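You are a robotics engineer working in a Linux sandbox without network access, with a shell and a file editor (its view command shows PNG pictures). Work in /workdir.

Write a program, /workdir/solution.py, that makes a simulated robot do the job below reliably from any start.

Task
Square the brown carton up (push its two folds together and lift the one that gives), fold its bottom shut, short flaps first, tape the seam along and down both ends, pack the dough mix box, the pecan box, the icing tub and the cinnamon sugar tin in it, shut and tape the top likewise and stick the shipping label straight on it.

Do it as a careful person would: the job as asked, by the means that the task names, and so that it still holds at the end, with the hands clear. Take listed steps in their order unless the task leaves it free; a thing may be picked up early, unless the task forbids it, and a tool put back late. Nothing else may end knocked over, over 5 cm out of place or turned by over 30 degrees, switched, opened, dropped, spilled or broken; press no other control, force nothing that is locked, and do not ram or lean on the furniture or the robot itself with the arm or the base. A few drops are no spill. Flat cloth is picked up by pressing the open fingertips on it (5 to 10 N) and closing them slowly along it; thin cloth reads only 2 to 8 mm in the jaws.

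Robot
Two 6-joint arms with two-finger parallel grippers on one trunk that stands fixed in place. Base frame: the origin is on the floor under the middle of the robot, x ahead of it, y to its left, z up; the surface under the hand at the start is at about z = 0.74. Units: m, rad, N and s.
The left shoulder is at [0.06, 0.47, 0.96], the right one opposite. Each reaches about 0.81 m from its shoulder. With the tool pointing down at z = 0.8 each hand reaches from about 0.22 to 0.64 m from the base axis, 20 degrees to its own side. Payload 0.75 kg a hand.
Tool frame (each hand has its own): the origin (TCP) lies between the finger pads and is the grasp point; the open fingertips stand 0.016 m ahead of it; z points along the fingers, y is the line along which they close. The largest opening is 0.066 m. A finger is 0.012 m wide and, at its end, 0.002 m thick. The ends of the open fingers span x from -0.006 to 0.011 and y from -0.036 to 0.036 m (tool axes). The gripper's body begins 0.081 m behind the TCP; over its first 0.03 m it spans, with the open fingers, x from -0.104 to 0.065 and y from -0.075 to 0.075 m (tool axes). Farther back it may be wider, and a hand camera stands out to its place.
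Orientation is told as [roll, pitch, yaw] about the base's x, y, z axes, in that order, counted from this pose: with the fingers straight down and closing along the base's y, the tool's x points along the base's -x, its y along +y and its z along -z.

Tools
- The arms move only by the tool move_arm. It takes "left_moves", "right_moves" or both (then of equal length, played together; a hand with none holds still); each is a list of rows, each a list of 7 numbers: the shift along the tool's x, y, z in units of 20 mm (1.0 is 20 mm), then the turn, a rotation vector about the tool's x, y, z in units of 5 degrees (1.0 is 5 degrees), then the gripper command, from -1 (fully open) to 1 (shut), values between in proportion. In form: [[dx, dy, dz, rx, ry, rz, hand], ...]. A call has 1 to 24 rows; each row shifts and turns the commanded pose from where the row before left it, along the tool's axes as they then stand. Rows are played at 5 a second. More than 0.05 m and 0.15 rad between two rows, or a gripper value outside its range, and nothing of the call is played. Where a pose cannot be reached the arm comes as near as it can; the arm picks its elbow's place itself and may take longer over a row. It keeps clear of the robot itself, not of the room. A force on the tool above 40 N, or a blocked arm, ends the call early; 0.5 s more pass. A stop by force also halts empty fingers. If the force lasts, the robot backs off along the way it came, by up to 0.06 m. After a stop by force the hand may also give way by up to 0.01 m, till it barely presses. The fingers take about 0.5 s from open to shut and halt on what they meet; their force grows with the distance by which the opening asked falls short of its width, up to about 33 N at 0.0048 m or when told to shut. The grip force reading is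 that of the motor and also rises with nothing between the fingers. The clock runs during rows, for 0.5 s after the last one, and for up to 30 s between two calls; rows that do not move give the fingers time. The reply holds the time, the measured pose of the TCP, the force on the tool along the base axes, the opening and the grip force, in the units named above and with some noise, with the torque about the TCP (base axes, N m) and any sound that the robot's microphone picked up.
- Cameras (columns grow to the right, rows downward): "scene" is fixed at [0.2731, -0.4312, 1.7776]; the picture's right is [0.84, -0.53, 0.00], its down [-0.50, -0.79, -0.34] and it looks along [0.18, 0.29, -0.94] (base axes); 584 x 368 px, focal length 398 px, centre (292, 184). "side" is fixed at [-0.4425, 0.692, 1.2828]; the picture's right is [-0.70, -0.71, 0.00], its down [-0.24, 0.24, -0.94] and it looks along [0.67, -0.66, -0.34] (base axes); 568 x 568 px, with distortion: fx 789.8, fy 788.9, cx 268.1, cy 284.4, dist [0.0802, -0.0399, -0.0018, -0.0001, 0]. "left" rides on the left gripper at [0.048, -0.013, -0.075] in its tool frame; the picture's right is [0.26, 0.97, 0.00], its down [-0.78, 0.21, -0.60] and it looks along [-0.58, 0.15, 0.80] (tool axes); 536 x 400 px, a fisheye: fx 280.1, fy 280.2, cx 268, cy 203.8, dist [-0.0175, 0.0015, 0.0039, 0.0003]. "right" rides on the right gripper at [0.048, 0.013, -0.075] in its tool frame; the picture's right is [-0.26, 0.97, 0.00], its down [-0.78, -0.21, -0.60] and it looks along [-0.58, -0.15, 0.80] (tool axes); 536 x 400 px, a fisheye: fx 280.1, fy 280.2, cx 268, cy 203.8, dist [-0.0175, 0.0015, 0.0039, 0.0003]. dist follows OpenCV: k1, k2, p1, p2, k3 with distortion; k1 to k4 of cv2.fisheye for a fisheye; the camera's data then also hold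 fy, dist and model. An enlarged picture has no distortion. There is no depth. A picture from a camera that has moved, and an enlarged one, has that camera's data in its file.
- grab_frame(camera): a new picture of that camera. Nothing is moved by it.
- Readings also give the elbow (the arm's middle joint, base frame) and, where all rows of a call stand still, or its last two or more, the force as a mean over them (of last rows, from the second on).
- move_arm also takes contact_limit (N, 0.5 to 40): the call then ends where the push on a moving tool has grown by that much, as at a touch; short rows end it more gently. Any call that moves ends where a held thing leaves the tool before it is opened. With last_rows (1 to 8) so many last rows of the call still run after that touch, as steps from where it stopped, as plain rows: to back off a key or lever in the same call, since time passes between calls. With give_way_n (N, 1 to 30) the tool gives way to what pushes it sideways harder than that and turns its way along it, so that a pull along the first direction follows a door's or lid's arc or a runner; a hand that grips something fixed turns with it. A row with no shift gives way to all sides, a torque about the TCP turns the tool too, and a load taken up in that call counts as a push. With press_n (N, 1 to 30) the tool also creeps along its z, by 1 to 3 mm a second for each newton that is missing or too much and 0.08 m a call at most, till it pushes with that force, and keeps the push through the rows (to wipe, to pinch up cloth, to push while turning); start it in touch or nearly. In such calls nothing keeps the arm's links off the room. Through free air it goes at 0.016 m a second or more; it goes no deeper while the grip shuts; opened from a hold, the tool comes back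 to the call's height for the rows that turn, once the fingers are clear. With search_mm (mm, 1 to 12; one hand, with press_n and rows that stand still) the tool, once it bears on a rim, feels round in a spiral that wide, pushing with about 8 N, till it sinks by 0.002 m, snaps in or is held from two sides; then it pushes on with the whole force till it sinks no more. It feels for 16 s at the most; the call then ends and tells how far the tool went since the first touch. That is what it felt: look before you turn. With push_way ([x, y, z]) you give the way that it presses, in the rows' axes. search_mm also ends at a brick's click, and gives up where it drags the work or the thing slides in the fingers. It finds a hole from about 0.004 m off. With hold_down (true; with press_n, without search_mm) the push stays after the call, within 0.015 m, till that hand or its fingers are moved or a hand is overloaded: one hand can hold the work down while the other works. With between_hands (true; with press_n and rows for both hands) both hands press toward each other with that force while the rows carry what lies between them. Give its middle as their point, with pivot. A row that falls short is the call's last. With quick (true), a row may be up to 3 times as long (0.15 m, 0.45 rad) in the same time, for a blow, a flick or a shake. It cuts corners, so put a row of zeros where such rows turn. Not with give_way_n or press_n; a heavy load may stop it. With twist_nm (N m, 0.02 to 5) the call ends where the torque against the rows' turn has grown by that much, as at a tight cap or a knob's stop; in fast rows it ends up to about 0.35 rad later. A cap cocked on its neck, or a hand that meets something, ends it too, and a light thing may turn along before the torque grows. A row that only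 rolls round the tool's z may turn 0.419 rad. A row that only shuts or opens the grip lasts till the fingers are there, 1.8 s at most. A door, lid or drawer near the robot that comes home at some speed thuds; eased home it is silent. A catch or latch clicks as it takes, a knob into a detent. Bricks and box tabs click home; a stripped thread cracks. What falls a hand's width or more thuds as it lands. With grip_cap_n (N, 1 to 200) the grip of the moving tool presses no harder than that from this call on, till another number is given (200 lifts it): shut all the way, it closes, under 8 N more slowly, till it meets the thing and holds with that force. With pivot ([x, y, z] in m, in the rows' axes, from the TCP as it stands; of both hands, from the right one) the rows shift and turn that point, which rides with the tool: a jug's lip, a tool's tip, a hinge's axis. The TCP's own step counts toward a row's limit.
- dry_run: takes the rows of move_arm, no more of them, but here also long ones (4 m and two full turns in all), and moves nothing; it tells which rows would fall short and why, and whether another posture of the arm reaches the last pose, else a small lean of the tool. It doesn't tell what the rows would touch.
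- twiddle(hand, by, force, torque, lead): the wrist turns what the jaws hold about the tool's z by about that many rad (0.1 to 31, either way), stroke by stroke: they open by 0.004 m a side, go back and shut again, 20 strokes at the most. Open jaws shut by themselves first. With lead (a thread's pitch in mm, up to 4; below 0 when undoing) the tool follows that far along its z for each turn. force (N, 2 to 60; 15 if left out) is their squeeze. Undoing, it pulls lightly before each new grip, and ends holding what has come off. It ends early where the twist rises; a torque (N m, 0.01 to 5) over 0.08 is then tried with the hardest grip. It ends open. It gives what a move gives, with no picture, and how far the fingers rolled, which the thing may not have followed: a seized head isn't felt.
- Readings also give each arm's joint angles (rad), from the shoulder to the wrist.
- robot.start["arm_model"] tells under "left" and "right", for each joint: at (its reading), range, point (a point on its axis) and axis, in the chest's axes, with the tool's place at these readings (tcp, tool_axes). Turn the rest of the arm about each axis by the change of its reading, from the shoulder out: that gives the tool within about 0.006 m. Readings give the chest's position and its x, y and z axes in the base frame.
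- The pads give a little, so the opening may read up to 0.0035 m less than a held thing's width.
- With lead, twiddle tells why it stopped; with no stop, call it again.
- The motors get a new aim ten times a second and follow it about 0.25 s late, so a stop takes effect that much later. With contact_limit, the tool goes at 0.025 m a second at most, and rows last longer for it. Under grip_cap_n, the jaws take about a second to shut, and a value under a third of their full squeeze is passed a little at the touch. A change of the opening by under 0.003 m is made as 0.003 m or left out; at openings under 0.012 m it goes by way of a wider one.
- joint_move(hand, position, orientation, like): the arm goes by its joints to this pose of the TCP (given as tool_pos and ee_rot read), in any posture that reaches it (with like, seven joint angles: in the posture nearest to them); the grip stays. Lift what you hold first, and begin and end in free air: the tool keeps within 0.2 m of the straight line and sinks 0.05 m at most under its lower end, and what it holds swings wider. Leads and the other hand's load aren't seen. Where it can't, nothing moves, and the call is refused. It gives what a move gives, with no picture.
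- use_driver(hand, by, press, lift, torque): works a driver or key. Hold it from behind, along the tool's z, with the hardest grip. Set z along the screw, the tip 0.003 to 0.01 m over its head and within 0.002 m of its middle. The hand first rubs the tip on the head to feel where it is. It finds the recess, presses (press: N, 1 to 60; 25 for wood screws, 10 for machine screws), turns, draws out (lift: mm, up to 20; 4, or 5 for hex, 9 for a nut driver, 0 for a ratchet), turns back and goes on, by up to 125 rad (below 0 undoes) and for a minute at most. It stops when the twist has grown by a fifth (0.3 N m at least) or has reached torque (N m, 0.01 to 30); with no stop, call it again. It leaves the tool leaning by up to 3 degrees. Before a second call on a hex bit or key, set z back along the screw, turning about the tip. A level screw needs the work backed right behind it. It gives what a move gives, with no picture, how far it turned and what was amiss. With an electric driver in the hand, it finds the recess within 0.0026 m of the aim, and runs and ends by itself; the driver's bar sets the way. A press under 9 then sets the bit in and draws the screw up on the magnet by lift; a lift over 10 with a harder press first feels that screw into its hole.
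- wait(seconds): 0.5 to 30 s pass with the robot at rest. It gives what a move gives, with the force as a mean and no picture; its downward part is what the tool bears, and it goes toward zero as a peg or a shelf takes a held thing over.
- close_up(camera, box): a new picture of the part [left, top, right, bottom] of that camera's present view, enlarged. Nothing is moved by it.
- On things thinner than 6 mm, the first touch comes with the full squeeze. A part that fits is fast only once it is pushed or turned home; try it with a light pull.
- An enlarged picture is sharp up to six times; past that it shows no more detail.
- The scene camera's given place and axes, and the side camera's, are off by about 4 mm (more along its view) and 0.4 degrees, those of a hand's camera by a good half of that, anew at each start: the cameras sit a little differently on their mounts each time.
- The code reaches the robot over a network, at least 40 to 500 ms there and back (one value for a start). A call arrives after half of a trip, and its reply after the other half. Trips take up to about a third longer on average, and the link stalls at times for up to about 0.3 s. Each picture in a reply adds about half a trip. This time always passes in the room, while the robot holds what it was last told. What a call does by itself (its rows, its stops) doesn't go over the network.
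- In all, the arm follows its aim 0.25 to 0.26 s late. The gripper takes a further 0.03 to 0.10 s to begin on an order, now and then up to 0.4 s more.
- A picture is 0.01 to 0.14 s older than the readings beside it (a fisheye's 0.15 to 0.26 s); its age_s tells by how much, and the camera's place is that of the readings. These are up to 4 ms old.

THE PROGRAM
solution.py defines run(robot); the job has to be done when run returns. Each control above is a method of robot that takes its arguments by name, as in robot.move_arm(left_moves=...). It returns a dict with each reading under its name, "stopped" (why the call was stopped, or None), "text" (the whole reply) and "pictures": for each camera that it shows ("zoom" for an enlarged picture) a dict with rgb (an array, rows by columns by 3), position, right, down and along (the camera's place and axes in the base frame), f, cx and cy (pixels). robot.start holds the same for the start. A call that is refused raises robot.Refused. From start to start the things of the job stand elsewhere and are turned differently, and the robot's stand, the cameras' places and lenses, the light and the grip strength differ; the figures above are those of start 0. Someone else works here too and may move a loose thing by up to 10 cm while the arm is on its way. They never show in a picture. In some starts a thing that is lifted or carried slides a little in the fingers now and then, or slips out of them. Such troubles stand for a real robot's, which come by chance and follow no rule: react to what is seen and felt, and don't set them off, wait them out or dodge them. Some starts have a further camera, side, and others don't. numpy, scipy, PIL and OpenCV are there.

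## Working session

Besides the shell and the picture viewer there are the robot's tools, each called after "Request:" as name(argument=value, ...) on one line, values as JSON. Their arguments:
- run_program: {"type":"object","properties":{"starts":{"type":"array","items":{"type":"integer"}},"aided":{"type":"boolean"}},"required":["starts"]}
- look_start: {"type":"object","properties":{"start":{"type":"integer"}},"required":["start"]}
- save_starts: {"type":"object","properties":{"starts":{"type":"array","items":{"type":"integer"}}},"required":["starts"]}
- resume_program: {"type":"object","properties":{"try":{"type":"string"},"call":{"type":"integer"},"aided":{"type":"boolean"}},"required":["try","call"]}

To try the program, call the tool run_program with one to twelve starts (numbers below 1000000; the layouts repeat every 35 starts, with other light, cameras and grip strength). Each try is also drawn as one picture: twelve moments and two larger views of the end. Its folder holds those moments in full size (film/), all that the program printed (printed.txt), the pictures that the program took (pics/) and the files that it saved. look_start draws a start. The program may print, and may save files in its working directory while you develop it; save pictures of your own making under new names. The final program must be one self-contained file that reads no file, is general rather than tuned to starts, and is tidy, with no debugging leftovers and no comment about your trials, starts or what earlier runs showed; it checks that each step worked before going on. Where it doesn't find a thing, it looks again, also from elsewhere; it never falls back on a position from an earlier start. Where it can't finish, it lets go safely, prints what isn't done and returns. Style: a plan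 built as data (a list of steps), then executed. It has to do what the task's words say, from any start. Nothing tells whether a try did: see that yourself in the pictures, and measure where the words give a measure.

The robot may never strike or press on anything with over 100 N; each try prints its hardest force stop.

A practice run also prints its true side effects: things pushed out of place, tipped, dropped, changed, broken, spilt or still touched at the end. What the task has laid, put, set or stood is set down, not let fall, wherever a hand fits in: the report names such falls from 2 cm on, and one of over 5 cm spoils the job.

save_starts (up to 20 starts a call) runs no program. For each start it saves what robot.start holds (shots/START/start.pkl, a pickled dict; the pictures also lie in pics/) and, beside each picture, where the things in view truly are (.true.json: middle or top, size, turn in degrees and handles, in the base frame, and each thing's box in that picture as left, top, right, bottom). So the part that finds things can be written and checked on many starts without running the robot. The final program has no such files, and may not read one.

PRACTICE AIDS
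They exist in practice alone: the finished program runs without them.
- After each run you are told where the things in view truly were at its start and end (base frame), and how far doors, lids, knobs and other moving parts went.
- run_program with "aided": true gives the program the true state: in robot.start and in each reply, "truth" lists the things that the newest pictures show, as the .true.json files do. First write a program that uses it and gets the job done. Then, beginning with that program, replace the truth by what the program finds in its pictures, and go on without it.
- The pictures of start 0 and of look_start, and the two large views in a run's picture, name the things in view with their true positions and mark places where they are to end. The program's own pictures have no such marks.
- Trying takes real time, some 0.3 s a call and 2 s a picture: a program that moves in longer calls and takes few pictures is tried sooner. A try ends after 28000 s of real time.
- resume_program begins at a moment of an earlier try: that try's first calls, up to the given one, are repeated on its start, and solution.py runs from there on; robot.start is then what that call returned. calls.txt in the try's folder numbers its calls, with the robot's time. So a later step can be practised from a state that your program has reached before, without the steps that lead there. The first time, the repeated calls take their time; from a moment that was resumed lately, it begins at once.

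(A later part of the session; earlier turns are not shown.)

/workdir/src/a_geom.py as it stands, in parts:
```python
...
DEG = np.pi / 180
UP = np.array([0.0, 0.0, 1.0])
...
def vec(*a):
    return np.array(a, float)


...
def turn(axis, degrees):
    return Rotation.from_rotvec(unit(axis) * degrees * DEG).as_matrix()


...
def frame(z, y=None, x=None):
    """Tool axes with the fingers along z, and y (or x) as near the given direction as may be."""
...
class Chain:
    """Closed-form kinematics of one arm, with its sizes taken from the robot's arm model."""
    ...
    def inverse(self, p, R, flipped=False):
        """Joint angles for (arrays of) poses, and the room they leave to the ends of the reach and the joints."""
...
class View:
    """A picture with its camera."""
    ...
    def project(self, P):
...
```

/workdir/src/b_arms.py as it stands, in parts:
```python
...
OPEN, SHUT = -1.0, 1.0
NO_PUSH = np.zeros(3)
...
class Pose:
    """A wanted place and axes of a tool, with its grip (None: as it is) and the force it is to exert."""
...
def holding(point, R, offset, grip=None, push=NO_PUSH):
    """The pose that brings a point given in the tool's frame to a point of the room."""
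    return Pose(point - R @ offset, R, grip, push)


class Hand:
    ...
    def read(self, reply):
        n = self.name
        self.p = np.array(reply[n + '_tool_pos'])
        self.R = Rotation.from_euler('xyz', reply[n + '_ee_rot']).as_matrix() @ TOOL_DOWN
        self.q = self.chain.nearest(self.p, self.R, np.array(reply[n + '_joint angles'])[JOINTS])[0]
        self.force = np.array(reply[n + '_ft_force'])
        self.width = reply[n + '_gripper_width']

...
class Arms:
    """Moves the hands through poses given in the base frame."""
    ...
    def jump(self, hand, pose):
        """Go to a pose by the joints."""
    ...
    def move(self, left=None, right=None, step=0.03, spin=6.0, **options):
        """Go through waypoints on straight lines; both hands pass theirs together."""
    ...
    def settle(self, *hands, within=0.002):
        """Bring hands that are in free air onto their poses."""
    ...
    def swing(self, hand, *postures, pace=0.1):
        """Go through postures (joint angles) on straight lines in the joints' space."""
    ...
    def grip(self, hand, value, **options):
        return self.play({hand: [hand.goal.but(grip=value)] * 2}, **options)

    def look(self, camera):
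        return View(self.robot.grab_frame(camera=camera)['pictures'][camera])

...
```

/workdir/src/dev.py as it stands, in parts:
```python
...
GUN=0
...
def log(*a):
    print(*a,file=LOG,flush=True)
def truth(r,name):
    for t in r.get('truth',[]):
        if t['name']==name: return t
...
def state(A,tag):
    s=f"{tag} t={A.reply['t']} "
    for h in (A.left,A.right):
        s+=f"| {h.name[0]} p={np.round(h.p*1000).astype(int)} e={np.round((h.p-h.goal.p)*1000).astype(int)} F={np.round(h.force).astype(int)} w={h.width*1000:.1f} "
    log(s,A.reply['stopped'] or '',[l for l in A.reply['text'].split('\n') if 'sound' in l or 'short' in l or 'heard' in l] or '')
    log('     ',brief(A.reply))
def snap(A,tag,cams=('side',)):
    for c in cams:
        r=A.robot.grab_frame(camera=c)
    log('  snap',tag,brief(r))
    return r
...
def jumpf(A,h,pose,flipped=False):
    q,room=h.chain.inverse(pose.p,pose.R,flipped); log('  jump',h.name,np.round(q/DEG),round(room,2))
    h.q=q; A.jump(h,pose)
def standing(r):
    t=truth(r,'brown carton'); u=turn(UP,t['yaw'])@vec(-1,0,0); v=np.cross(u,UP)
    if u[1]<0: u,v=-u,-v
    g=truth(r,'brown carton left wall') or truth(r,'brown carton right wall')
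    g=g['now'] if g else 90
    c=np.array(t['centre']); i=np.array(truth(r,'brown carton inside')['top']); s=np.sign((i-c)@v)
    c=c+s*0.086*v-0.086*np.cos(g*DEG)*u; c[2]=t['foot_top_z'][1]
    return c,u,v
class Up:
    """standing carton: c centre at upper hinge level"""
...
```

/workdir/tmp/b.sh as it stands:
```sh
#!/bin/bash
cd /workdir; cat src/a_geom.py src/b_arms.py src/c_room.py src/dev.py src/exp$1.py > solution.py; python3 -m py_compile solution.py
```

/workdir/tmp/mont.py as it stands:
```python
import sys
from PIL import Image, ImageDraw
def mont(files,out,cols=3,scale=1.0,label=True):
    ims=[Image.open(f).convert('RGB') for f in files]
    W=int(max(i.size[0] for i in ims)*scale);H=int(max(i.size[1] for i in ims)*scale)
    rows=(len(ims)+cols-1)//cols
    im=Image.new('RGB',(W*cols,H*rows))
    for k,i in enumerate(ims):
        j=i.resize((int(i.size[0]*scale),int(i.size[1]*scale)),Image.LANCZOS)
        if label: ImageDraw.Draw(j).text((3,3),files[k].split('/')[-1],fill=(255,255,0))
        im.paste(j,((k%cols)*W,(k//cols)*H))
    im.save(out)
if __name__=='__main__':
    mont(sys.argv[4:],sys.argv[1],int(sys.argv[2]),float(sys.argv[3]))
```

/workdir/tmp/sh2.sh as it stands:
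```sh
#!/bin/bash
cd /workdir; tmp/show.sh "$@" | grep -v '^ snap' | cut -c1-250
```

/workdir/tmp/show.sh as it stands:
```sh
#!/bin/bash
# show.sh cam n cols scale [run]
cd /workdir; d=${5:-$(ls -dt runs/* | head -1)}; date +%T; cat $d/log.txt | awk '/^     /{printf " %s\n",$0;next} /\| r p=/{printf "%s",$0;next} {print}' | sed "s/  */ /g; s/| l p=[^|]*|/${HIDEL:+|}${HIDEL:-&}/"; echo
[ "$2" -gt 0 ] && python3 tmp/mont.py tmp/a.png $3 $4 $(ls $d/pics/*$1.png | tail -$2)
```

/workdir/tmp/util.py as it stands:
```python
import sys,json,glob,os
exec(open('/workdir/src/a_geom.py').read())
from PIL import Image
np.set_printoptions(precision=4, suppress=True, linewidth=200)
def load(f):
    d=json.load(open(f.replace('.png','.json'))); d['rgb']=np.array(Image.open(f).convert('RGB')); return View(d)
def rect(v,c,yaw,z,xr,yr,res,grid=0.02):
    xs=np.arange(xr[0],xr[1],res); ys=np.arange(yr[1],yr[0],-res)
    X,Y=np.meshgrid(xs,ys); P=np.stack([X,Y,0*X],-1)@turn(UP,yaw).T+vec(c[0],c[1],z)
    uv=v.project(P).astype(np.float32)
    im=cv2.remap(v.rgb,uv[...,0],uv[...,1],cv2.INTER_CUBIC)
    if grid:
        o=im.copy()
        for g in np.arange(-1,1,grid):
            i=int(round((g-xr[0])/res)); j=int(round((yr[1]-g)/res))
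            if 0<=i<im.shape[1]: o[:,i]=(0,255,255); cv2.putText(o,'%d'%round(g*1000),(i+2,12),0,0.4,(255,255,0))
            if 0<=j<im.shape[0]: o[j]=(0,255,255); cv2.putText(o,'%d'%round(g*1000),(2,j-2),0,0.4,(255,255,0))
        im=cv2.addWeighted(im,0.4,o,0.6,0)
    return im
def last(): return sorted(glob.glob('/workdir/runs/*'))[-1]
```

Request:
resume_program(try="041_start24", call=236, aided=true)

```text
start 24: the program crashed; ended at 245 s after 4 calls; force stops 0; side effects: kit carton back bottom is still touched; kit carton front bottom is still touched; tape gun is still touched; picture: runs/042_start24/film.png
truly, at the start (base frame, m): brown carton middle [0.382, -0.01, 0.742], turned -92.0 degrees; dough mix box middle [0.395, 0.377, 0.779], turned -72.0 degrees; brown carton inside top [0.332, -0.008, 0.828], turned -92.0 degrees; pecan box middle [0.33, 0.262, 0.771], turned -72.0 degrees; icing tub middle [0.302, 0.378, 0.774], turned -75.0 degrees; cinnamon sugar tin middle [0.424, 0.265, 0.78], turned -75.0 degrees; shipping label middle [0.524, 0.175, 0.815], turned -99.0 degrees; brown carton left wall middle [0.383, 0.026, 0.749], turned to 2.0 degrees (shut 90.0, open 0.0); brown carton left bottom flap middle [0.288, 0.029, 0.749], turned to 0.0 degrees (shut 90.0, open 0.0); brown carton front bottom flap middle [0.283, -0.006, 0.742], turned to 0.0 degrees (shut 90.0, open 0.0); packing board middle [0.361, 0.323, 0.742], turned -75.0 degrees; brown carton back wall middle [0.375, -0.179, 0.752], turned to 178.0 degrees (shut 90.0, open 0.0); brown carton back bottom flap middle [0.277, -0.176, 0.752], turned to 0.0 degrees (shut 90.0, open 0.0); brown carton left top flap middle [0.478, 0.022, 0.749], turned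 to 0.0 degrees (shut 90.0, open 0.0); brown carton front top flap middle [0.481, -0.013, 0.742], turned to 0.0 degrees (shut 90.0, open 0.0); brown carton back top flap middle [0.474, -0.183, 0.752], turned to 0.0 degrees (shut 90.0, open 0.0)
truly, at the end (base frame, m): brown carton middle [0.272, -0.201, 0.881], turned -78.0 degrees; dough mix box middle [0.395, 0.377, 0.779], turned -72.0 degrees; pecan box middle [0.33, 0.262, 0.771], turned -72.0 degrees; icing tub middle [0.302, 0.378, 0.774], turned -75.0 degrees; cinnamon sugar tin middle [0.424, 0.265, 0.78], turned -75.0 degrees; shipping label middle [0.524, 0.175, 0.815], turned -99.0 degrees; brown carton left bottom flap middle [0.341, -0.107, 0.934], turned to 89.2 degrees (shut 90.0, open 0.0); brown carton back bottom flap middle [0.4, -0.175, 0.945], turned to 79.9 degrees (shut 90.0, open 0.0); red tape gun middle [0.418, -0.449, 1.044], turned 31.0 degrees; brown carton front bottom flap middle [0.313, -0.192, 0.944], turned to 81.3 degrees (shut 90.0, open 0.0); brown carton left wall middle [0.333, -0.064, 0.881], turned to 89.8 degrees (shut 90.0, open 0.0); brown carton back wall middle [0.442, -0.167, 0.881], turned to 90.2 degrees (shut 90.0, open 0.0); brown carton right bottom flap middle [0.373, -0.261, 0.934], turned to 89.2 degrees (shut 90.0, open 0.0); brown carton right wall middle [0.381, -0.303, 0.881], turned to 89.8 degrees (shut 90.0, open 0.0); brown carton left top flap middle [0.333, -0.064, 0.787], turned to 0.0 degrees (shut 90.0, open 0.0); brown carton back top flap middle [0.441, -0.167, 0.783], turned to 1.7 degrees (shut 90.0, open 0.0)
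truly, parts that move: brown carton left wall turns from 90 (shut) to 0 (open) degrees: 2 at the start, 2 to 89.8 on the way, 89.8 at the end; brown carton left bottom flap turns from 90 (shut) to 0 (open) degrees: 0 at the start, 0 to 89.2 on the way, 89.2 at the end; brown carton front bottom flap turns from 90 (shut) to 0 (open) degrees: 0 at the start, 0 to 81.3 on the way, 81.3 at the end; brown carton back wall turns from 90 (shut) to 0 (open) degrees: 178 at the start, 90.2 to 178 on the way, 90.2 at the end; brown carton back bottom flap turns from 90 (shut) to 0 (open) degrees: 0 at the start, 0 to 79.9 on the way, 79.9 at the end; brown carton left top flap turns from 90 (shut) to 0 (open) degrees: 0 at the start, 0 to 0 on the way, 0 at the end; brown carton front top flap turns from 90 (shut) to 0 (open) degrees: 0 at the start, 0 to 0 on the way, 0 at the end; brown carton back top flap turns from 90 (shut) to 0 (open) degrees: 0 at the start, 0 to 1.7 on the way, 1.7 at the end
Traceback (most recent call last):
  File "solution.py", line 444, in run
    c,u,v=standing(r); B=Up(c,u,v)
          ~~~~~~~~^^^
  File "solution.py", line 417, in standing
    c=np.array(t['centre']); i=np.array(truth(r,'brown carton inside')['top']); s=np.sign((i-c)@v)
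                                        ~~~~~~~~~~~~~~~~~~~~~~~~~~~~~~^^^^^^^
TypeError: 'NoneType' object is not subscriptable
```

```bash
cd /workdir && tmp/sh2.sh zoom 18 6 0.45; tail -1 $(ls -dt runs/* | head -1)/calls.txt
```

```text
14:57:59

240 244.8 s grab_frame
```

View /workdir/tmp/a.png

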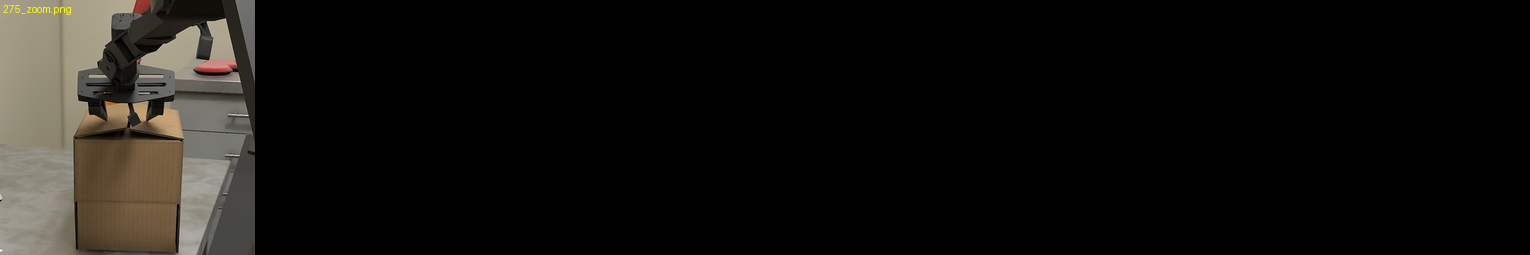

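```bash
cd /workdir && python3 - <<'E'
s=open('src/dev.py').read()
s=s.replace("""i=np.array(truth(r,'brown carton inside')['top']); s=np.sign((i-c)@v)""","""i=truth(r,'brown carton inside'); k=truth(r,'brown carton back wall') or truth(r,'brown carton left wall') or truth(r,'brown carton right wall')
    s=np.sign((np.array(i['top'] if i else k['centre'])-c)@v)""")
open('src/dev.py','w').write(s)
E
tmp/b.sh 23
```

```text
(no output)
```

Request:
resume_program(try="041_start24", call=236, aided=true)

```text
start 24: the program ran to its end; ended at 257 s after 33 calls; force stops 0; side effects: kit carton back bottom is still touched; kit carton front bottom is still touched; tape gun is still touched; picture: runs/043_start24/film.png
truly, at the start (base frame, m): brown carton middle [0.382, -0.01, 0.742], turned -92.0 degrees; dough mix box middle [0.395, 0.377, 0.779], turned -72.0 degrees; brown carton inside top [0.332, -0.008, 0.828], turned -92.0 degrees; pecan box middle [0.33, 0.262, 0.771], turned -72.0 degrees; icing tub middle [0.302, 0.378, 0.774], turned -75.0 degrees; cinnamon sugar tin middle [0.424, 0.265, 0.78], turned -75.0 degrees; shipping label middle [0.524, 0.175, 0.815], turned -99.0 degrees; brown carton left wall middle [0.383, 0.026, 0.749], turned to 2.0 degrees (shut 90.0, open 0.0); brown carton left bottom flap middle [0.288, 0.029, 0.749], turned to 0.0 degrees (shut 90.0, open 0.0); brown carton front bottom flap middle [0.283, -0.006, 0.742], turned to 0.0 degrees (shut 90.0, open 0.0); packing board middle [0.361, 0.323, 0.742], turned -75.0 degrees; brown carton back wall middle [0.375, -0.179, 0.752], turned to 178.0 degrees (shut 90.0, open 0.0); brown carton back bottom flap middle [0.277, -0.176, 0.752], turned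 to 0.0 degrees (shut 90.0, open 0.0); brown carton left top flap middle [0.478, 0.022, 0.749], turned to 0.0 degrees (shut 90.0, open 0.0); brown carton front top flap middle [0.481, -0.013, 0.742], turned to 0.0 degrees (shut 90.0, open 0.0); brown carton back top flap middle [0.474, -0.183, 0.752], turned to 0.0 degrees (shut 90.0, open 0.0)
truly, at the end (base frame, m): brown carton middle [0.272, -0.201, 0.881], turned -78.0 degrees; dough mix box middle [0.395, 0.377, 0.779], turned -72.0 degrees; pecan box middle [0.33, 0.262, 0.771], turned -72.0 degrees; icing tub middle [0.302, 0.378, 0.774], turned -75.0 degrees; cinnamon sugar tin middle [0.424, 0.265, 0.78], turned -75.0 degrees; shipping label middle [0.524, 0.175, 0.815], turned -99.0 degrees; brown carton left bottom flap middle [0.341, -0.107, 0.933], turned to 89.8 degrees (shut 90.0, open 0.0); brown carton back bottom flap middle [0.4, -0.175, 0.937], turned to 90.0 degrees (shut 90.0, open 0.0); red tape gun middle [0.404, -0.384, 1.057], turned 7.0 degrees; brown carton front bottom flap middle [0.314, -0.192, 0.937], turned to 90.0 degrees (shut 90.0, open 0.0); brown carton left wall middle [0.333, -0.064, 0.881], turned to 89.8 degrees (shut 90.0, open 0.0); brown carton back wall middle [0.442, -0.167, 0.881], turned to 90.2 degrees (shut 90.0, open 0.0); brown carton right bottom flap middle [0.373, -0.261, 0.933], turned to 89.8 degrees (shut 90.0, open 0.0); brown carton left top flap middle [0.333, -0.064, 0.786], turned to 0.0 degrees (shut 90.0, open 0.0); brown carton right wall middle [0.381, -0.303, 0.881], turned to 89.8 degrees (shut 90.0, open 0.0); brown carton back top flap middle [0.441, -0.167, 0.783], turned to 1.7 degrees (shut 90.0, open 0.0)
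truly, parts that move: brown carton left wall turns from 90 (shut) to 0 (open) degrees: 2 at the start, 2 to 89.8 on the way, 89.8 at the end; brown carton left bottom flap turns from 90 (shut) to 0 (open) degrees: 0 at the start, 0 to 89.8 on the way, 89.8 at the end; brown carton front bottom flap turns from 90 (shut) to 0 (open) degrees: 0 at the start, 0 to 90 on the way, 90 at the end; brown carton back wall turns from 90 (shut) to 0 (open) degrees: 178 at the start, 90.2 to 178 on the way, 90.2 at the end; brown carton back bottom flap turns from 90 (shut) to 0 (open) degrees: 0 at the start, 0 to 90 on the way, 90 at the end; brown carton left top flap turns from 90 (shut) to 0 (open) degrees: 0 at the start, 0 to 0 on the way, 0 at the end; brown carton front top flap turns from 90 (shut) to 0 (open) degrees: 0 at the start, 0 to 0 on the way, 0 at the end; brown carton back top flap turns from 90 (shut) to 0 (open) degrees: 0 at the start, 0 to 1.7 on the way, 1.7 at the end
```

```bash
cd /workdir && tmp/sh2.sh zoom 18 6 0.45; tail -1 $(ls -dt runs/* | head -1)/calls.txt
```

```text
14:59:20
pressed apart260 t=247.2 | l p=[ 349 -138 949] e=[ 3 -4 24] F=[ 3 -4 14] w=65.9 | r p=[ 408 -440 1090] e=[-1 0 -6] F=[-1 0 0] w=21.6 BOX[0.272, -0.201, 0.881] yaw-78.0 tilt90 GUN[0.418, -0.449, 1.043] yaw31.0 tilt106 Kbf=90 fbf=90 lbf=89.8 lw=89.8 rb
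['dough mix box', 'pecan box', 'icing tub', 'cinnamon sugar tin', 'shipping label', 'red tape gun'] 
 IK [ 10 -32 138 15 17 169] 0.11 | [ 20 -32 137 167 -17 21] 0.14 | [ 70 -4 100 120 -69 62] 0.62 | [ 85 63 11 105 -104 18] -0.25 | [ 85 67 11 106 -102 23] -0.07
before apart224 t=249.3 | l p=[ 349 -138 949] e=[ 3 -4 24] F=[ 2 -3 15] w=65.9 | r p=[ 403 -405 1060] e=[-1 -1 -1] F=[ 2 0 -10] w=21.6 BOX[0.272, -0.201, 0.881] yaw-78.0 tilt90 GUN[0.407, -0.418, 1.02] yaw15.0 tilt93 Kbf=90 fbf=90 lbf=89.8 lw=89.8 rb
['dough mix box', 'pecan box', 'icing tub', 'cinnamon sugar tin', 'shipping label', 'red tape gun'] 
touch apart206 t=250.9 | l p=[ 349 -138 949] e=[0 0 0] F=[ 2 -2 14] w=65.9 | r p=[ 400 -387 1061] e=[0 0 0] F=[ 9 -1 -2] w=21.6 ['right hand out of reach, approached as far as the arm can: row 4 (row 4: joint 6 at its end (1 is at the shoulder); shor
['dough mix box', 'pecan box', 'icing tub', 'cinnamon sugar tin', 'shipping label', 'red tape gun'] 
push apart204 t=251.9 | l p=[ 349 -138 949] e=[0 0 0] F=[ 2 -2 14] w=65.9 | r p=[ 398 -383 1060] e=[0 0 0] F=[ 4 -1 -8] w=21.6 ['right hand out of reach, approached as far as the arm can: row 1 (row 1: joint 6 at its end (1 is at the shoulder); short
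['dough mix box', 'pecan box', 'icing tub', 'cinnamon sugar tin', 'shipping label', 'red tape gun'] 
up apart204 t=253.1 | l p=[ 349 -138 949] e=[0 0 0] F=[ 1 -2 14] w=65.9 | r p=[ 395 -380 1074] e=[0 0 0] F=[ 2 -2 -13] w=21.6 ['right hand out of reach, approached as far as the arm can: row 2 (row 2: joint 6 at its end (1 is at the shoulder); short 
['dough mix box', 'pecan box', 'icing tub', 'cinnamon sugar tin', 'shipping label', 'red tape gun'] 
up apart205 t=254.0 | l p=[ 349 -138 949] e=[0 0 0] F=[ 1 -2 15] w=65.9 | r p=[ 395 -379 1082] e=[0 0 0] F=[ 2 1 -11] w=21.6 ['right hand out of reach, approached as far as the arm can: row 1 (row 1: joint 6 at its end (1 is at the shoulder); short b
['dough mix box', 'pecan box', 'icing tub', 'cinnamon sugar tin', 'shipping label', 'red tape gun'] 
corner apart205 t=255.0 | l p=[ 349 -138 949] e=[0 0 0] F=[ 1 -2 14] w=65.9 | r p=[ 395 -378 1089] e=[0 0 0] F=[ 4 -1 -12] w=21.6 ['right hand out of reach, approached as far as the arm can: row 1 (row 1: joint 6 at its end (1 is at the shoulder); sh
['dough mix box', 'pecan box', 'icing tub', 'cinnamon sugar tin', 'shipping label', 'red tape gun'] 
along apart204 t=255.9 | l p=[ 349 -138 949] e=[0 0 0] F=[ 1 -1 14] w=65.9 | r p=[ 396 -375 1093] e=[0 0 0] F=[ 2 0 -11] w=21.6 ['right hand out of reach, approached as far as the arm can: row 1 (row 1: joint 6 at its end (1 is at the shoulder); shor
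['dough mix box', 'pecan box', 'icing tub', 'cinnamon sugar tin', 'shipping label', 'red tape gun'] 
along apart203 t=256.9 | l p=[ 348 -138 949] e=[0 0 0] F=[ 2 -2 14] w=65.9 | r p=[ 396 -374 1095] e=[0 0 0] F=[ 2 1 -12] w=21.6 ['right hand out of reach, approached as far as the arm can: row 1 (row 1: joint 6 at its end (1 is at the shoulder); shor
['dough mix box', 'pecan box', 'icing tub', 'cinnamon sugar tin', 'shipping label', 'red tape gun'] 
t: 256.9
left_tool_pos: [0.3485, -0.138, 0.9493]
left_ee_rot: [0.016, -0.92, -1.366]
left_ft_force: [1.5, -1.8, 13.5]
left_ft_torque: [0.09, 0.06, -0.12]
left_gripper_width: 0.0659
left_finger_force: 0.1
left_joint angles: [1.061, 0.667, 0.0, 1.203, 0.564, 0.435, -0.71]
left_elbow: [0.1741, 0.267, 1.1589]
right_tool_pos: [0.3959, -0.374, 1.0952]
right_ee_rot: [-0.12, 1.061, -2.974]
right_ft_force: [2.3, 0.9, -11.6]
right_ft_torque: [-0.02, -0.26, 0.02]
right_gripper_width: 0.0216
right_finger_force: 32.7
right_joint angles: [0.253, -0.604, 0.0, 2.337, 0.129, 0.346, 3.061]
right_elbow: [-0.0572, -0.4998, 1.241]
right hand out of reach, approached as far as the arm can: row 1 (row 1: joint 6 at its end (1 is at the shoulder); short by 0.011 m and 0.017 rad)
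right joints allow a turn about the tool's z of: [0.0, -6.109]
chest position: [-0.0001, -0.0, 0.9601]
chest axes: [[1.0, 0.0, 0.0001], [0.0, 1.0, 0.0], [-0.0001, 0.0, 1.0]]
stops so far: 1, the hardest at 40 N

269 257.1 s close_up
```

View /workdir/tmp/a.png

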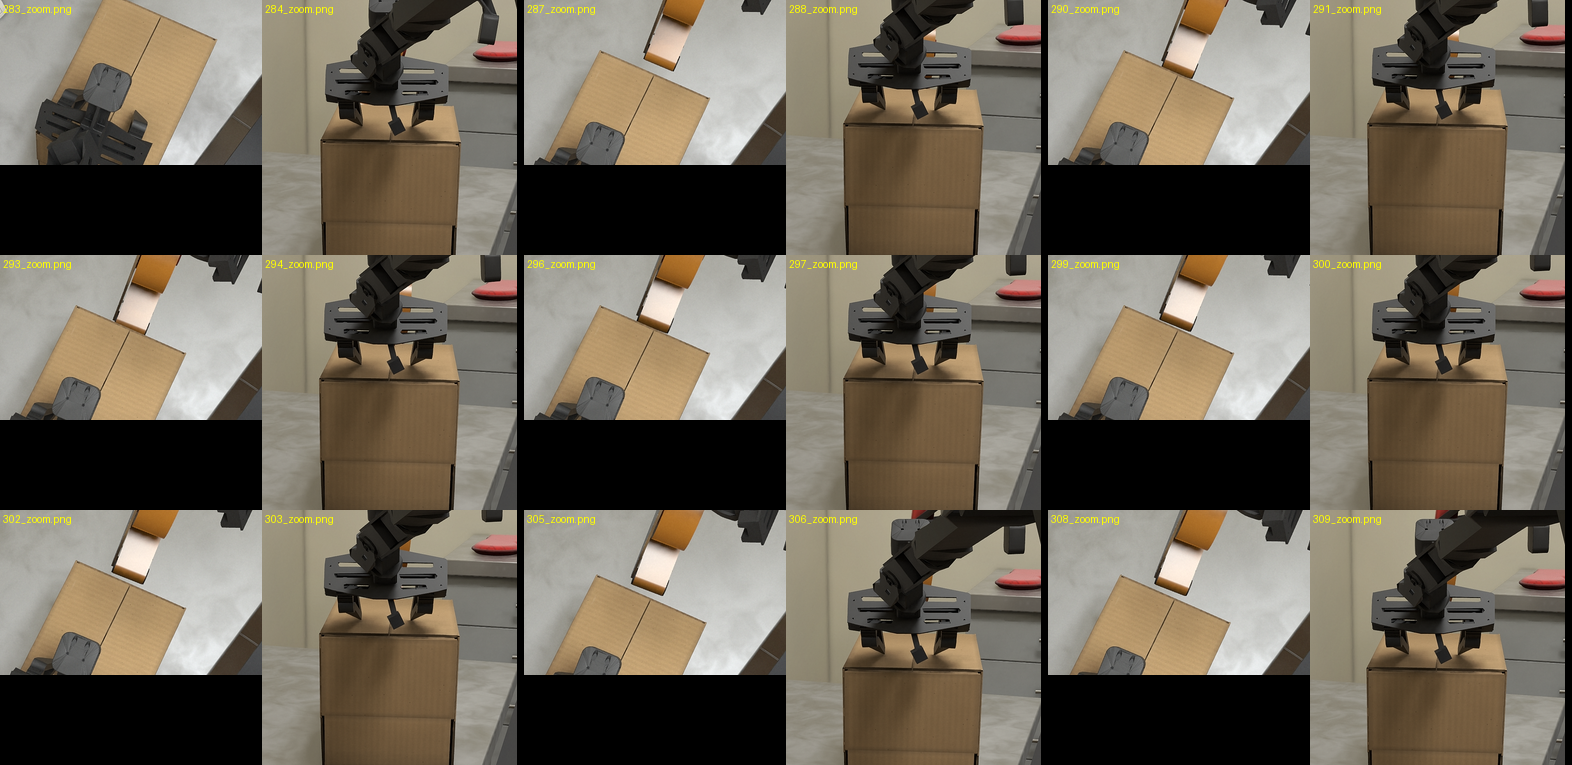

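```bash
cd /workdir && cat > tmp/t3.py <<'E'
exec(open('tmp/util.py').read()); exec(open('src/b_arms.py').read()); exec(open('src/c_room.py').read())
import pickle
st=pickle.load(open('shots/24/start.pkl','rb'))
C=Chain(st['arm_model']['right'],np.array(st['chest position']))
def stroke(c,psi,ps,pe,th,rev):
    v=turn(UP,psi)@vec(1,0,0); u=np.cross(UP,v)
    hp=vec(-0.182,0.034,0); hR=frame(vec(np.sin(th*DEG),0,-np.cos(th*DEG)),x=vec(1 if rev else -1,0,0))
    pts=[(-0.166,-0.055,ps),(-0.136,-0.055,ps),(-0.136,0,ps)]+[(a,0.014,ps+(pe-ps)*max(0,(a+0.05)/0.174)) for a in np.linspace(-0.124,0.124,8)]+[(0.136,0,pe),(0.136,-0.06,pe),(0.15,-0.065,pe+25)]
    P=[];Rs=[]
    for a,h,phi in pts:
        G=frame(-v,x=turn(-v,-phi)@(-UP)); P.append(c+a*u+h*UP+G@hp); Rs.append(G@hR)
    out=[]
    for f in (False,True):
        q,room=C.inverse(np.array(P),np.array(Rs),f)
        ok=np.abs(np.diff(q,axis=0)).max()<1.2
        out.append((min(room.min(),np.abs(q[:,4]).min()-0.2) if ok else -1,f,q))
    return max(out,key=lambda o:o[0])
if __name__=='__main__':
  for rev in (0,1):
    for psi in (-30,-15,0,15,30,45,60,90):
        s='rev%d psi%4d: '%(rev,psi)
        for x in (0.38,0.45):
          for y in (-0.25,-0.2,-0.15,-0.1):
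            s+=' %5.2f'%min(max(stroke(vec(x,y,z),psi,ps,-55,32,rev)[0] for ps in (-10,0,15)) for z in (0.937,0.851))
          s+=' |'
        print(s)
  for ps in (-10,0,15):
    r,f,q=stroke(vec(0.357,-0.183,0.937),12,ps,-55,32,0); print(ps,r,f); print(np.round(q/DEG)[[0,1,2,3,6,10,12,13]])
E
python3 tmp/t3.py
```

```text
rev0 psi -30:  -1.76 -2.40 -3.05 -3.71 | -2.30 -2.91 -3.54 -4.18 |
rev0 psi -15:  -1.03 -1.71 -2.39 -3.09 | -1.46 -2.11 -2.78 -3.45 |
rev0 psi   0:  -0.15 -0.85 -1.56 -2.27 | -0.46 -1.00 -1.83 -2.52 |
rev0 psi  15:  -1.00  0.02 -0.55 -1.00 | -1.00 -0.05 -0.72 -1.00 |
rev0 psi  30:  -1.00 -1.00 -1.00 -0.13 | -1.00 -1.00 -1.00 -0.18 |
rev0 psi  45:  -1.00 -1.00 -1.00 -1.00 | -1.00 -1.00 -1.00 -1.00 |
rev0 psi  60:  -1.00 -1.00 -1.00 -1.00 | -1.00 -1.00 -1.00 -1.00 |
rev0 psi  90:  -1.00 -1.00 -1.00 -1.00 | -1.00 -1.00 -1.00 -1.00 |
rev1 psi -30:  -1.76 -2.40 -3.05 -3.71 | -2.30 -2.91 -3.54 -4.18 |
rev1 psi -15:  -1.03 -1.71 -2.39 -3.09 | -1.46 -2.11 -2.78 -3.45 |
rev1 psi   0:  -0.15 -0.85 -1.56 -2.27 | -0.46 -1.00 -1.83 -2.52 |
rev1 psi  15:  -0.01  0.02 -0.55 -1.00 | -0.02 -0.05 -0.72 -1.00 |
rev1 psi  30:   0.00 -1.00 -0.03 -0.13 | -1.00 -1.00 -0.01 -0.18 |
rev1 psi  45:  -1.00 -1.00 -1.00 -0.06 | -1.00 -0.06 -1.00  0.02 |
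rev1 psi  60:  -1.00 -1.00 -1.00 -0.06 | -1.00 -1.00 -1.00 -0.06 |
rev1 psi  90:  -1.00 -1.00 -1.00 -1.00 | -1.00 -1.00 -1.00 -1.00 |
-10 -0.2541956284439145 False
[[  33.  -29.  135.  -52.   30. -128.]
 [  41.  -27.  133.  -58.   35. -119.]
 [  41.  -29.  124.  -47.   42. -134.]
 [  44.  -28.  120.  -47.   46. -133.]
 [  67.   -8.  104.  -60.   67. -118.]
 [  84.   61.   11.  -75.  104. -163.]
 [  84.   68.   11.  -74.  102. -156.]
 [  81.   34.   63.  -63.   84. -120.]]
0 -0.2541956284439145 False
[[  18.  -32.  137.  -17.   18. -161.]
 [  27.  -31.  136.  -37.   22. -137.]
 [  27.  -33.  127.  -25.   32. -150.]
 [  31.  -32.  123.  -28.   35. -146.]
 [  62.  -14.  109.  -56.   59. -116.]
 [  84.   61.   11.  -75.  104. -163.]
 [  84.   68.   11.  -74.  102. -156.]
 [  81.   34.   63.  -63.   84. -120.]]
15 -1 False
[[  -5.  -29.  139.   59.   26.  127.]
 [   4.  -31.  140.   49.   19.  141.]
 [   4.  -33.  130.   32.   28.  160.]
 [   8.  -34.  128.   23.   29.  170.]
 [  53.  -22.  117.  -49.   46. -116.]
 [  84.   61.   11.  -75.  104. -163.]
 [  84.   68.   11.  -74.  102. -156.]
 [  81.   34.   63.  -63.   84. -120.]]
```

```bash
cd /workdir && grep -n "22[0-9]\.[0-9] s" runs/041_start24/calls.txt; cat > src/exp23.py <<'E'
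def run(robot):
    global GUN; GUN=1
    A=Arms(robot); L,R=A.left,A.right
    R.goal.grip=SHUT
    A.jump(R,R.goal); A.jump(L,L.goal)
    r=snap(A,'',('scene','side')); S=View(r['pictures']['side']); T=A.look('scene')
    c,u,v=standing(r); B=Up(c,u,v)
    def see(t,P=None,half=110):
        P=c if P is None else P
        r=A.reply; rr=robot.close_up(camera='scene',box=list(np.r_[T.project(P)-45,T.project(P)+45])); b=rr['truth']
        A.reply=dict(r,truth=b); state(A,t)
        x=[x for x in b if 'carton' not in x['name'] and 'gun' not in x['name']]
        if x: log(x)
    def hold(a,h,T=50):
        z=-UP*np.cos(T*DEG)-u*np.sin(T*DEG)
        return holding(c+a*u+h*UP,frame(z,x=u),vec(0.002,0,0.016),OPEN)
    hp=vec(-0.182,0.034,0); th=32
    hR=frame(vec(np.sin(th*DEG),0,-np.cos(th*DEG)),x=vec(-1,0,0))
    def hang(P,phi,push=NO_PUSH):
        zg=-v; G=frame(zg,x=turn(zg,-phi)@(-UP))
        return Pose(P+G@hp,G@hR,SHUT,push)
    P0=c-(0.124+0.012)*u-0.055*UP
    p=hang(P0-0.04*u,-5); q=R.chain.inverse(p.p,p.R)[0]; log(q/DEG)
    q1=q.copy(); q1[1]-=0.15; q1[2]-=0.4; q1[0]-=0.2
    A.swing(R,q1,q); A.settle(R)
    A.grip(L,OPEN); jumpf(A,L,hold(0.04,0.09)); A.move(left=hold(0.04,-0.024),step=0.008)
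    see('before',P0)
    A.move(right=hang(P0,-5),step=0.008); see('touch',P0)
    A.move(right=hang(P0,-5,5*u),step=0.008); see('push',P0)
    A.move(right=hang(P0+0.03*UP,-5,5*u),step=0.008); see('up',P0)
    A.move(right=hang(P0+0.055*UP,-5,5*u),step=0.008); see('up',P0)
    K=c-0.124*u+0.002*UP
    A.move(right=[hang(K+0.012*n,-10,-5*n) for n in [-u*np.cos(a*DEG)+UP*np.sin(a*DEG) for a in (30,60,90)]],step=0.008); see('corner',P0)
    A.move(right=hang(K+0.012*UP+0.05*u,-10,-8*UP),step=0.008); see('along',K)
    A.move(right=hang(K+0.012*UP+0.09*u,-10,-8*UP),step=0.008); see('along',K)
E
tmp/b.sh 23
```

```text
212:212 224.6 s move_arm
213:213 225.6 s move_arm
```

Request:
resume_program(try="041_start24", call=213, aided=true)

```text
start 24: the program ran to its end; ended at 256 s after 27 calls; force stops 0; side effects: kit carton back bottom is still touched; kit carton front bottom is still touched; tape gun is still touched; picture: runs/044_start24/film.png
truly, at the start (base frame, m): brown carton middle [0.382, -0.01, 0.742], turned -92.0 degrees; dough mix box middle [0.395, 0.377, 0.779], turned -72.0 degrees; brown carton inside top [0.332, -0.008, 0.828], turned -92.0 degrees; pecan box middle [0.33, 0.262, 0.771], turned -72.0 degrees; icing tub middle [0.302, 0.378, 0.774], turned -75.0 degrees; cinnamon sugar tin middle [0.424, 0.265, 0.78], turned -75.0 degrees; shipping label middle [0.524, 0.175, 0.815], turned -99.0 degrees; brown carton left wall middle [0.383, 0.026, 0.749], turned to 2.0 degrees (shut 90.0, open 0.0); brown carton left bottom flap middle [0.288, 0.029, 0.749], turned to 0.0 degrees (shut 90.0, open 0.0); brown carton front bottom flap middle [0.283, -0.006, 0.742], turned to 0.0 degrees (shut 90.0, open 0.0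); packing board middle [0.361, 0.323, 0.742], turned -75.0 degrees; brown carton back wall middle [0.375, -0.179, 0.752], turned to 178.0 degrees (shut 90.0, open 0.0); brown carton back bottom flap middle [0.277, -0.176, 0.752], turned to 0.0 degrees (shut 90.0, open 0.0); brown carton left top flap middle [0.478, 0.022, 0.749], turned to 0.0 degrees (shut 90.0, open 0.0); brown carton front top flap middle [0.481, -0.013, 0.742], turned to 0.0 degrees (shut 90.0, open 0.0); brown carton back top flap middle [0.474, -0.183, 0.752], turned to 0.0 degrees (shut 90.0, open 0.0)
truly, at the end (base frame, m): brown carton middle [0.272, -0.201, 0.881], turned -78.0 degrees; dough mix box middle [0.395, 0.377, 0.779], turned -72.0 degrees; brown carton inside top [0.357, -0.184, 0.931], turned -78.0 degrees; pecan box middle [0.33, 0.262, 0.771], turned -72.0 degrees; icing tub middle [0.302, 0.378, 0.774], turned -75.0 degrees; cinnamon sugar tin middle [0.424, 0.265, 0.78], turned -75.0 degrees; shipping label middle [0.524, 0.175, 0.815], turned -99.0 degrees; brown carton left bottom flap middle [0.341, -0.107, 0.933], turned to 90.0 degrees (shut 90.0, open 0.0); brown carton back bottom flap middle [0.4, -0.175, 0.937], turned to 90.3 degrees (shut 90.0, open 0.0); brown carton front bottom flap middle [0.314, -0.192, 0.937], turned to 90.3 degrees (shut 90.0, open 0.0); red tape gun middle [0.368, -0.235, 1.1], turned -55.0 degrees; brown carton left wall middle [0.333, -0.064, 0.881], turned to 89.8 degrees (shut 90.0, open 0.0); brown carton back wall middle [0.442, -0.166, 0.881], turned to 90.2 degrees (shut 90.0, open 0.0); brown carton right bottom flap middle [0.373, -0.261, 0.933], turned to 90.0 degrees (shut 90.0, open 0.0); brown carton left top flap middle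 [0.333, -0.064, 0.786], turned to 0.0 degrees (shut 90.0, open 0.0); brown carton right wall middle [0.381, -0.303, 0.881], turned to 89.8 degrees (shut 90.0, open 0.0)
truly, parts that move: brown carton left wall turns from 90 (shut) to 0 (open) degrees: 2 at the start, 2 to 89.8 on the way, 89.8 at the end; brown carton left bottom flap turns from 90 (shut) to 0 (open) degrees: 0 at the start, 0 to 90 on the way, 90 at the end; brown carton front bottom flap turns from 90 (shut) to 0 (open) degrees: 0 at the start, 0 to 90.3 on the way, 90.3 at the end; brown carton back wall turns from 90 (shut) to 0 (open) degrees: 178 at the start, 90.2 to 178 on the way, 90.2 at the end; brown carton back bottom flap turns from 90 (shut) to 0 (open) degrees: 0 at the start, 0 to 90.3 on the way, 90.3 at the end; brown carton left top flap turns from 90 (shut) to 0 (open) degrees: 0 at the start, 0 to 0 on the way, 0 at the end; brown carton front top flap turns from 90 (shut) to 0 (open) degrees: 0 at the start, -0.2 to 0 on the way, -0.2 at the end; brown carton back top flap turns from 90 (shut) to 0 (open) degrees: 0 at the start, 0 to 0 on the way, 0 at the end
```

```bash
cd /workdir && HIDEL=' ' tmp/sh2.sh zoom 8 4 0.65; tail -1 $(ls -dt runs/* | head -1)/calls.txt
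```

```text
15:02:38
[ 22.6842 -31.8103 136.234 -33.525 21.5212 -146.8547]
 jump left [ 61. 35. 56. 20. 42. -26.] 0.61
before t=244.7 |  r p=[ 399 -372 1068] e=[2 1 1] F=[-5 -3 -5] w=21.6 BOX[0.272, -0.201, 0.881] yaw-78.0 tilt90 GUN[0.406, -0.384, 1.032] yaw-44.0 tilt95 Kbf=90.1 fbf=90.1 lbf=89.8 lw=89.8 rbf=89.8 rw=89.8
[{'name': 'dough mix box', 'centre': [0.395, 0.377, 0.779], 'size': [0.11, 0.052, 0.068], 'yaw': -72.0, 'tilt': 0, 'foot_top_z': [0.745, 0.813]}, {'name': 'pecan box', 'centre': [0.33, 0.262, 0.771], 'size': [0.09, 0.046, 0.052], 'yaw': -72.0, 'tilt'
touch t=246.8 |  r p=[ 389 -336 1064] e=[ 1 -1 -3] F=[-5 -8 -7] w=21.6 BOX[0.272, -0.201, 0.881] yaw-78.0 tilt90 GUN[0.395, -0.346, 1.028] yaw-48.0 tilt94 Kbf=90.3 fbf=90.3 lbf=90 lw=89.8 rbf=90 rw=89.8
[{'name': 'dough mix box', 'centre': [0.395, 0.377, 0.779], 'size': [0.11, 0.052, 0.068], 'yaw': -72.0, 'tilt': 0, 'foot_top_z': [0.745, 0.813]}, {'name': 'pecan box', 'centre': [0.33, 0.262, 0.771], 'size': [0.09, 0.046, 0.052], 'yaw': -72.0, 'tilt'
push t=247.8 |  r p=[ 388 -333 1065] e=[ 0 1 -1] F=[-3 -6 -5] w=21.6 BOX[0.272, -0.201, 0.881] yaw-78.0 tilt90 GUN[0.395, -0.343, 1.029] yaw-49.0 tilt94 Kbf=90.3 fbf=90.3 lbf=90 lw=89.8 rbf=90 rw=89.8
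[{'name': 'dough mix box', 'centre': [0.395, 0.377, 0.779], 'size': [0.11, 0.052, 0.068], 'yaw': -72.0, 'tilt': 0, 'foot_top_z': [0.745, 0.813]}, {'name': 'pecan box', 'centre': [0.33, 0.262, 0.771], 'size': [0.09, 0.046, 0.052], 'yaw': -72.0, 'tilt'
up t=249.3 |  r p=[ 387 -331 1090] e=[-2 3 -6] F=[ 4 -3 -12] w=21.6 BOX[0.272, -0.201, 0.881] yaw-78.0 tilt90 GUN[0.394, -0.343, 1.056] yaw-52.0 tilt94 Kbf=90.3 fbf=90.3 lbf=90 lw=89.8 rbf=90 rw=89.8
[{'name': 'dough mix box', 'centre': [0.395, 0.377, 0.779], 'size': [0.11, 0.052, 0.068], 'yaw': -72.0, 'tilt': 0, 'foot_top_z': [0.745, 0.813]}, {'name': 'pecan box', 'centre': [0.33, 0.262, 0.771], 'size': [0.09, 0.046, 0.052], 'yaw': -72.0, 'tilt'
up t=250.8 |  r p=[ 386 -330 1114] e=[-2 5 -7] F=[ 3 -3 -11] w=21.6 BOX[0.272, -0.201, 0.881] yaw-78.0 tilt90 GUN[0.394, -0.343, 1.081] yaw-50.0 tilt94 Kbf=90.3 fbf=90.3 lbf=90 lw=89.8 rbf=90 rw=89.8
[{'name': 'dough mix box', 'centre': [0.395, 0.377, 0.779], 'size': [0.11, 0.052, 0.068], 'yaw': -72.0, 'tilt': 0, 'foot_top_z': [0.745, 0.813]}, {'name': 'pecan box', 'centre': [0.33, 0.262, 0.771], 'size': [0.09, 0.046, 0.052], 'yaw': -72.0, 'tilt'
corner t=252.4 |  r p=[ 381 -308 1130] e=[-1 -1 -6] F=[ -5 -6 -11] w=21.6 BOX[0.272, -0.201, 0.881] yaw-78.0 tilt90 GUN[0.389, -0.323, 1.098] yaw-58.0 tilt94 Kbf=90.3 fbf=90.3 lbf=90 lw=89.8 rbf=90 rw=89.8
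[{'name': 'dough mix box', 'centre': [0.395, 0.377, 0.779], 'size': [0.11, 0.052, 0.068], 'yaw': -72.0, 'tilt': 0, 'foot_top_z': [0.745, 0.813]}, {'name': 'pecan box', 'centre': [0.33, 0.262, 0.771], 'size': [0.09, 0.046, 0.052], 'yaw': -72.0, 'tilt'
along t=254.5 |  r p=[ 372 -259 1132] e=[ 0 -1 -4] F=[-4 -7 -6] w=21.6 ['heard: rip'] BOX[0.272, -0.201, 0.881] yaw-78.0 tilt90 GUN[0.379, -0.273, 1.1] yaw-55.0 tilt94 Kbf=90.3 fbf=90.3 lbf=90 lw=89.8 rbf=90 rw=89.8
[{'name': 'dough mix box', 'centre': [0.395, 0.377, 0.779], 'size': [0.11, 0.052, 0.068], 'yaw': -72.0, 'tilt': 0, 'foot_top_z': [0.745, 0.813]}, {'name': 'pecan box', 'centre': [0.33, 0.262, 0.771], 'size': [0.09, 0.046, 0.052], 'yaw': -72.0, 'tilt'
along t=256.3 |  r p=[ 361 -222 1132] e=[-2 -3 -4] F=[-2 -8 -5] w=21.6 ['heard: rip'] BOX[0.272, -0.201, 0.881] yaw-78.0 tilt90 GUN[0.368, -0.235, 1.1] yaw-55.0 tilt94 Kbf=90.3 fbf=90.3 lbf=90 lw=89.8 rbf=90 rw=89.8
[{'name': 'dough mix box', 'centre': [0.395, 0.377, 0.779], 'size': [0.11, 0.052, 0.068], 'yaw': -72.0, 'tilt': 0, 'foot_top_z': [0.745, 0.813]}, {'name': 'pecan box', 'centre': [0.33, 0.262, 0.771], 'size': [0.09, 0.046, 0.052], 'yaw': -72.0, 'tilt'

240 256.4 s close_up
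```

View /workdir/tmp/a.png

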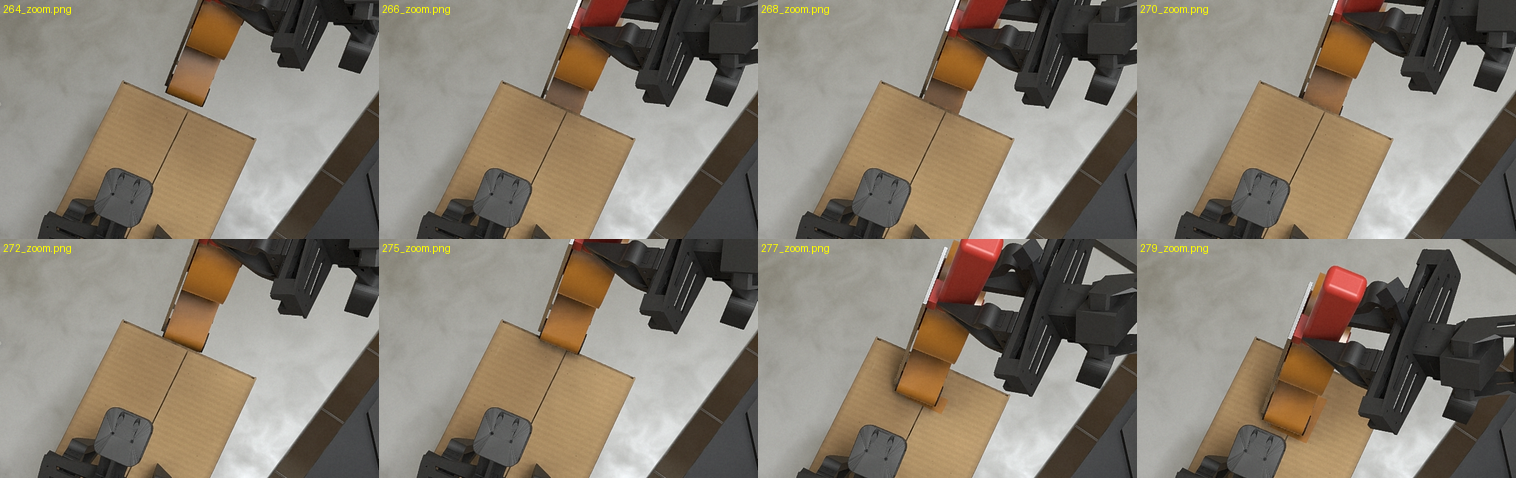

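```bash
cd /workdir; ls runs/044_start24 runs/044_start24/film; python3 tmp/mont.py tmp/a.png 2 1.3 runs/044_start24/pics/27[79]_zoom.png
```

```text
runs/044_start24:
calls.txt
film
film.png
log.txt
pics
printed.txt
solution.py

runs/044_start24/film:
00_208s.png
01_219s.png
02_219s.png
03_227s.png
04_227s.png
05_227s.png
06_227s.png
07_240s.png
08_240s.png
09_252s.png
10_252s.png
11_256s.png
```

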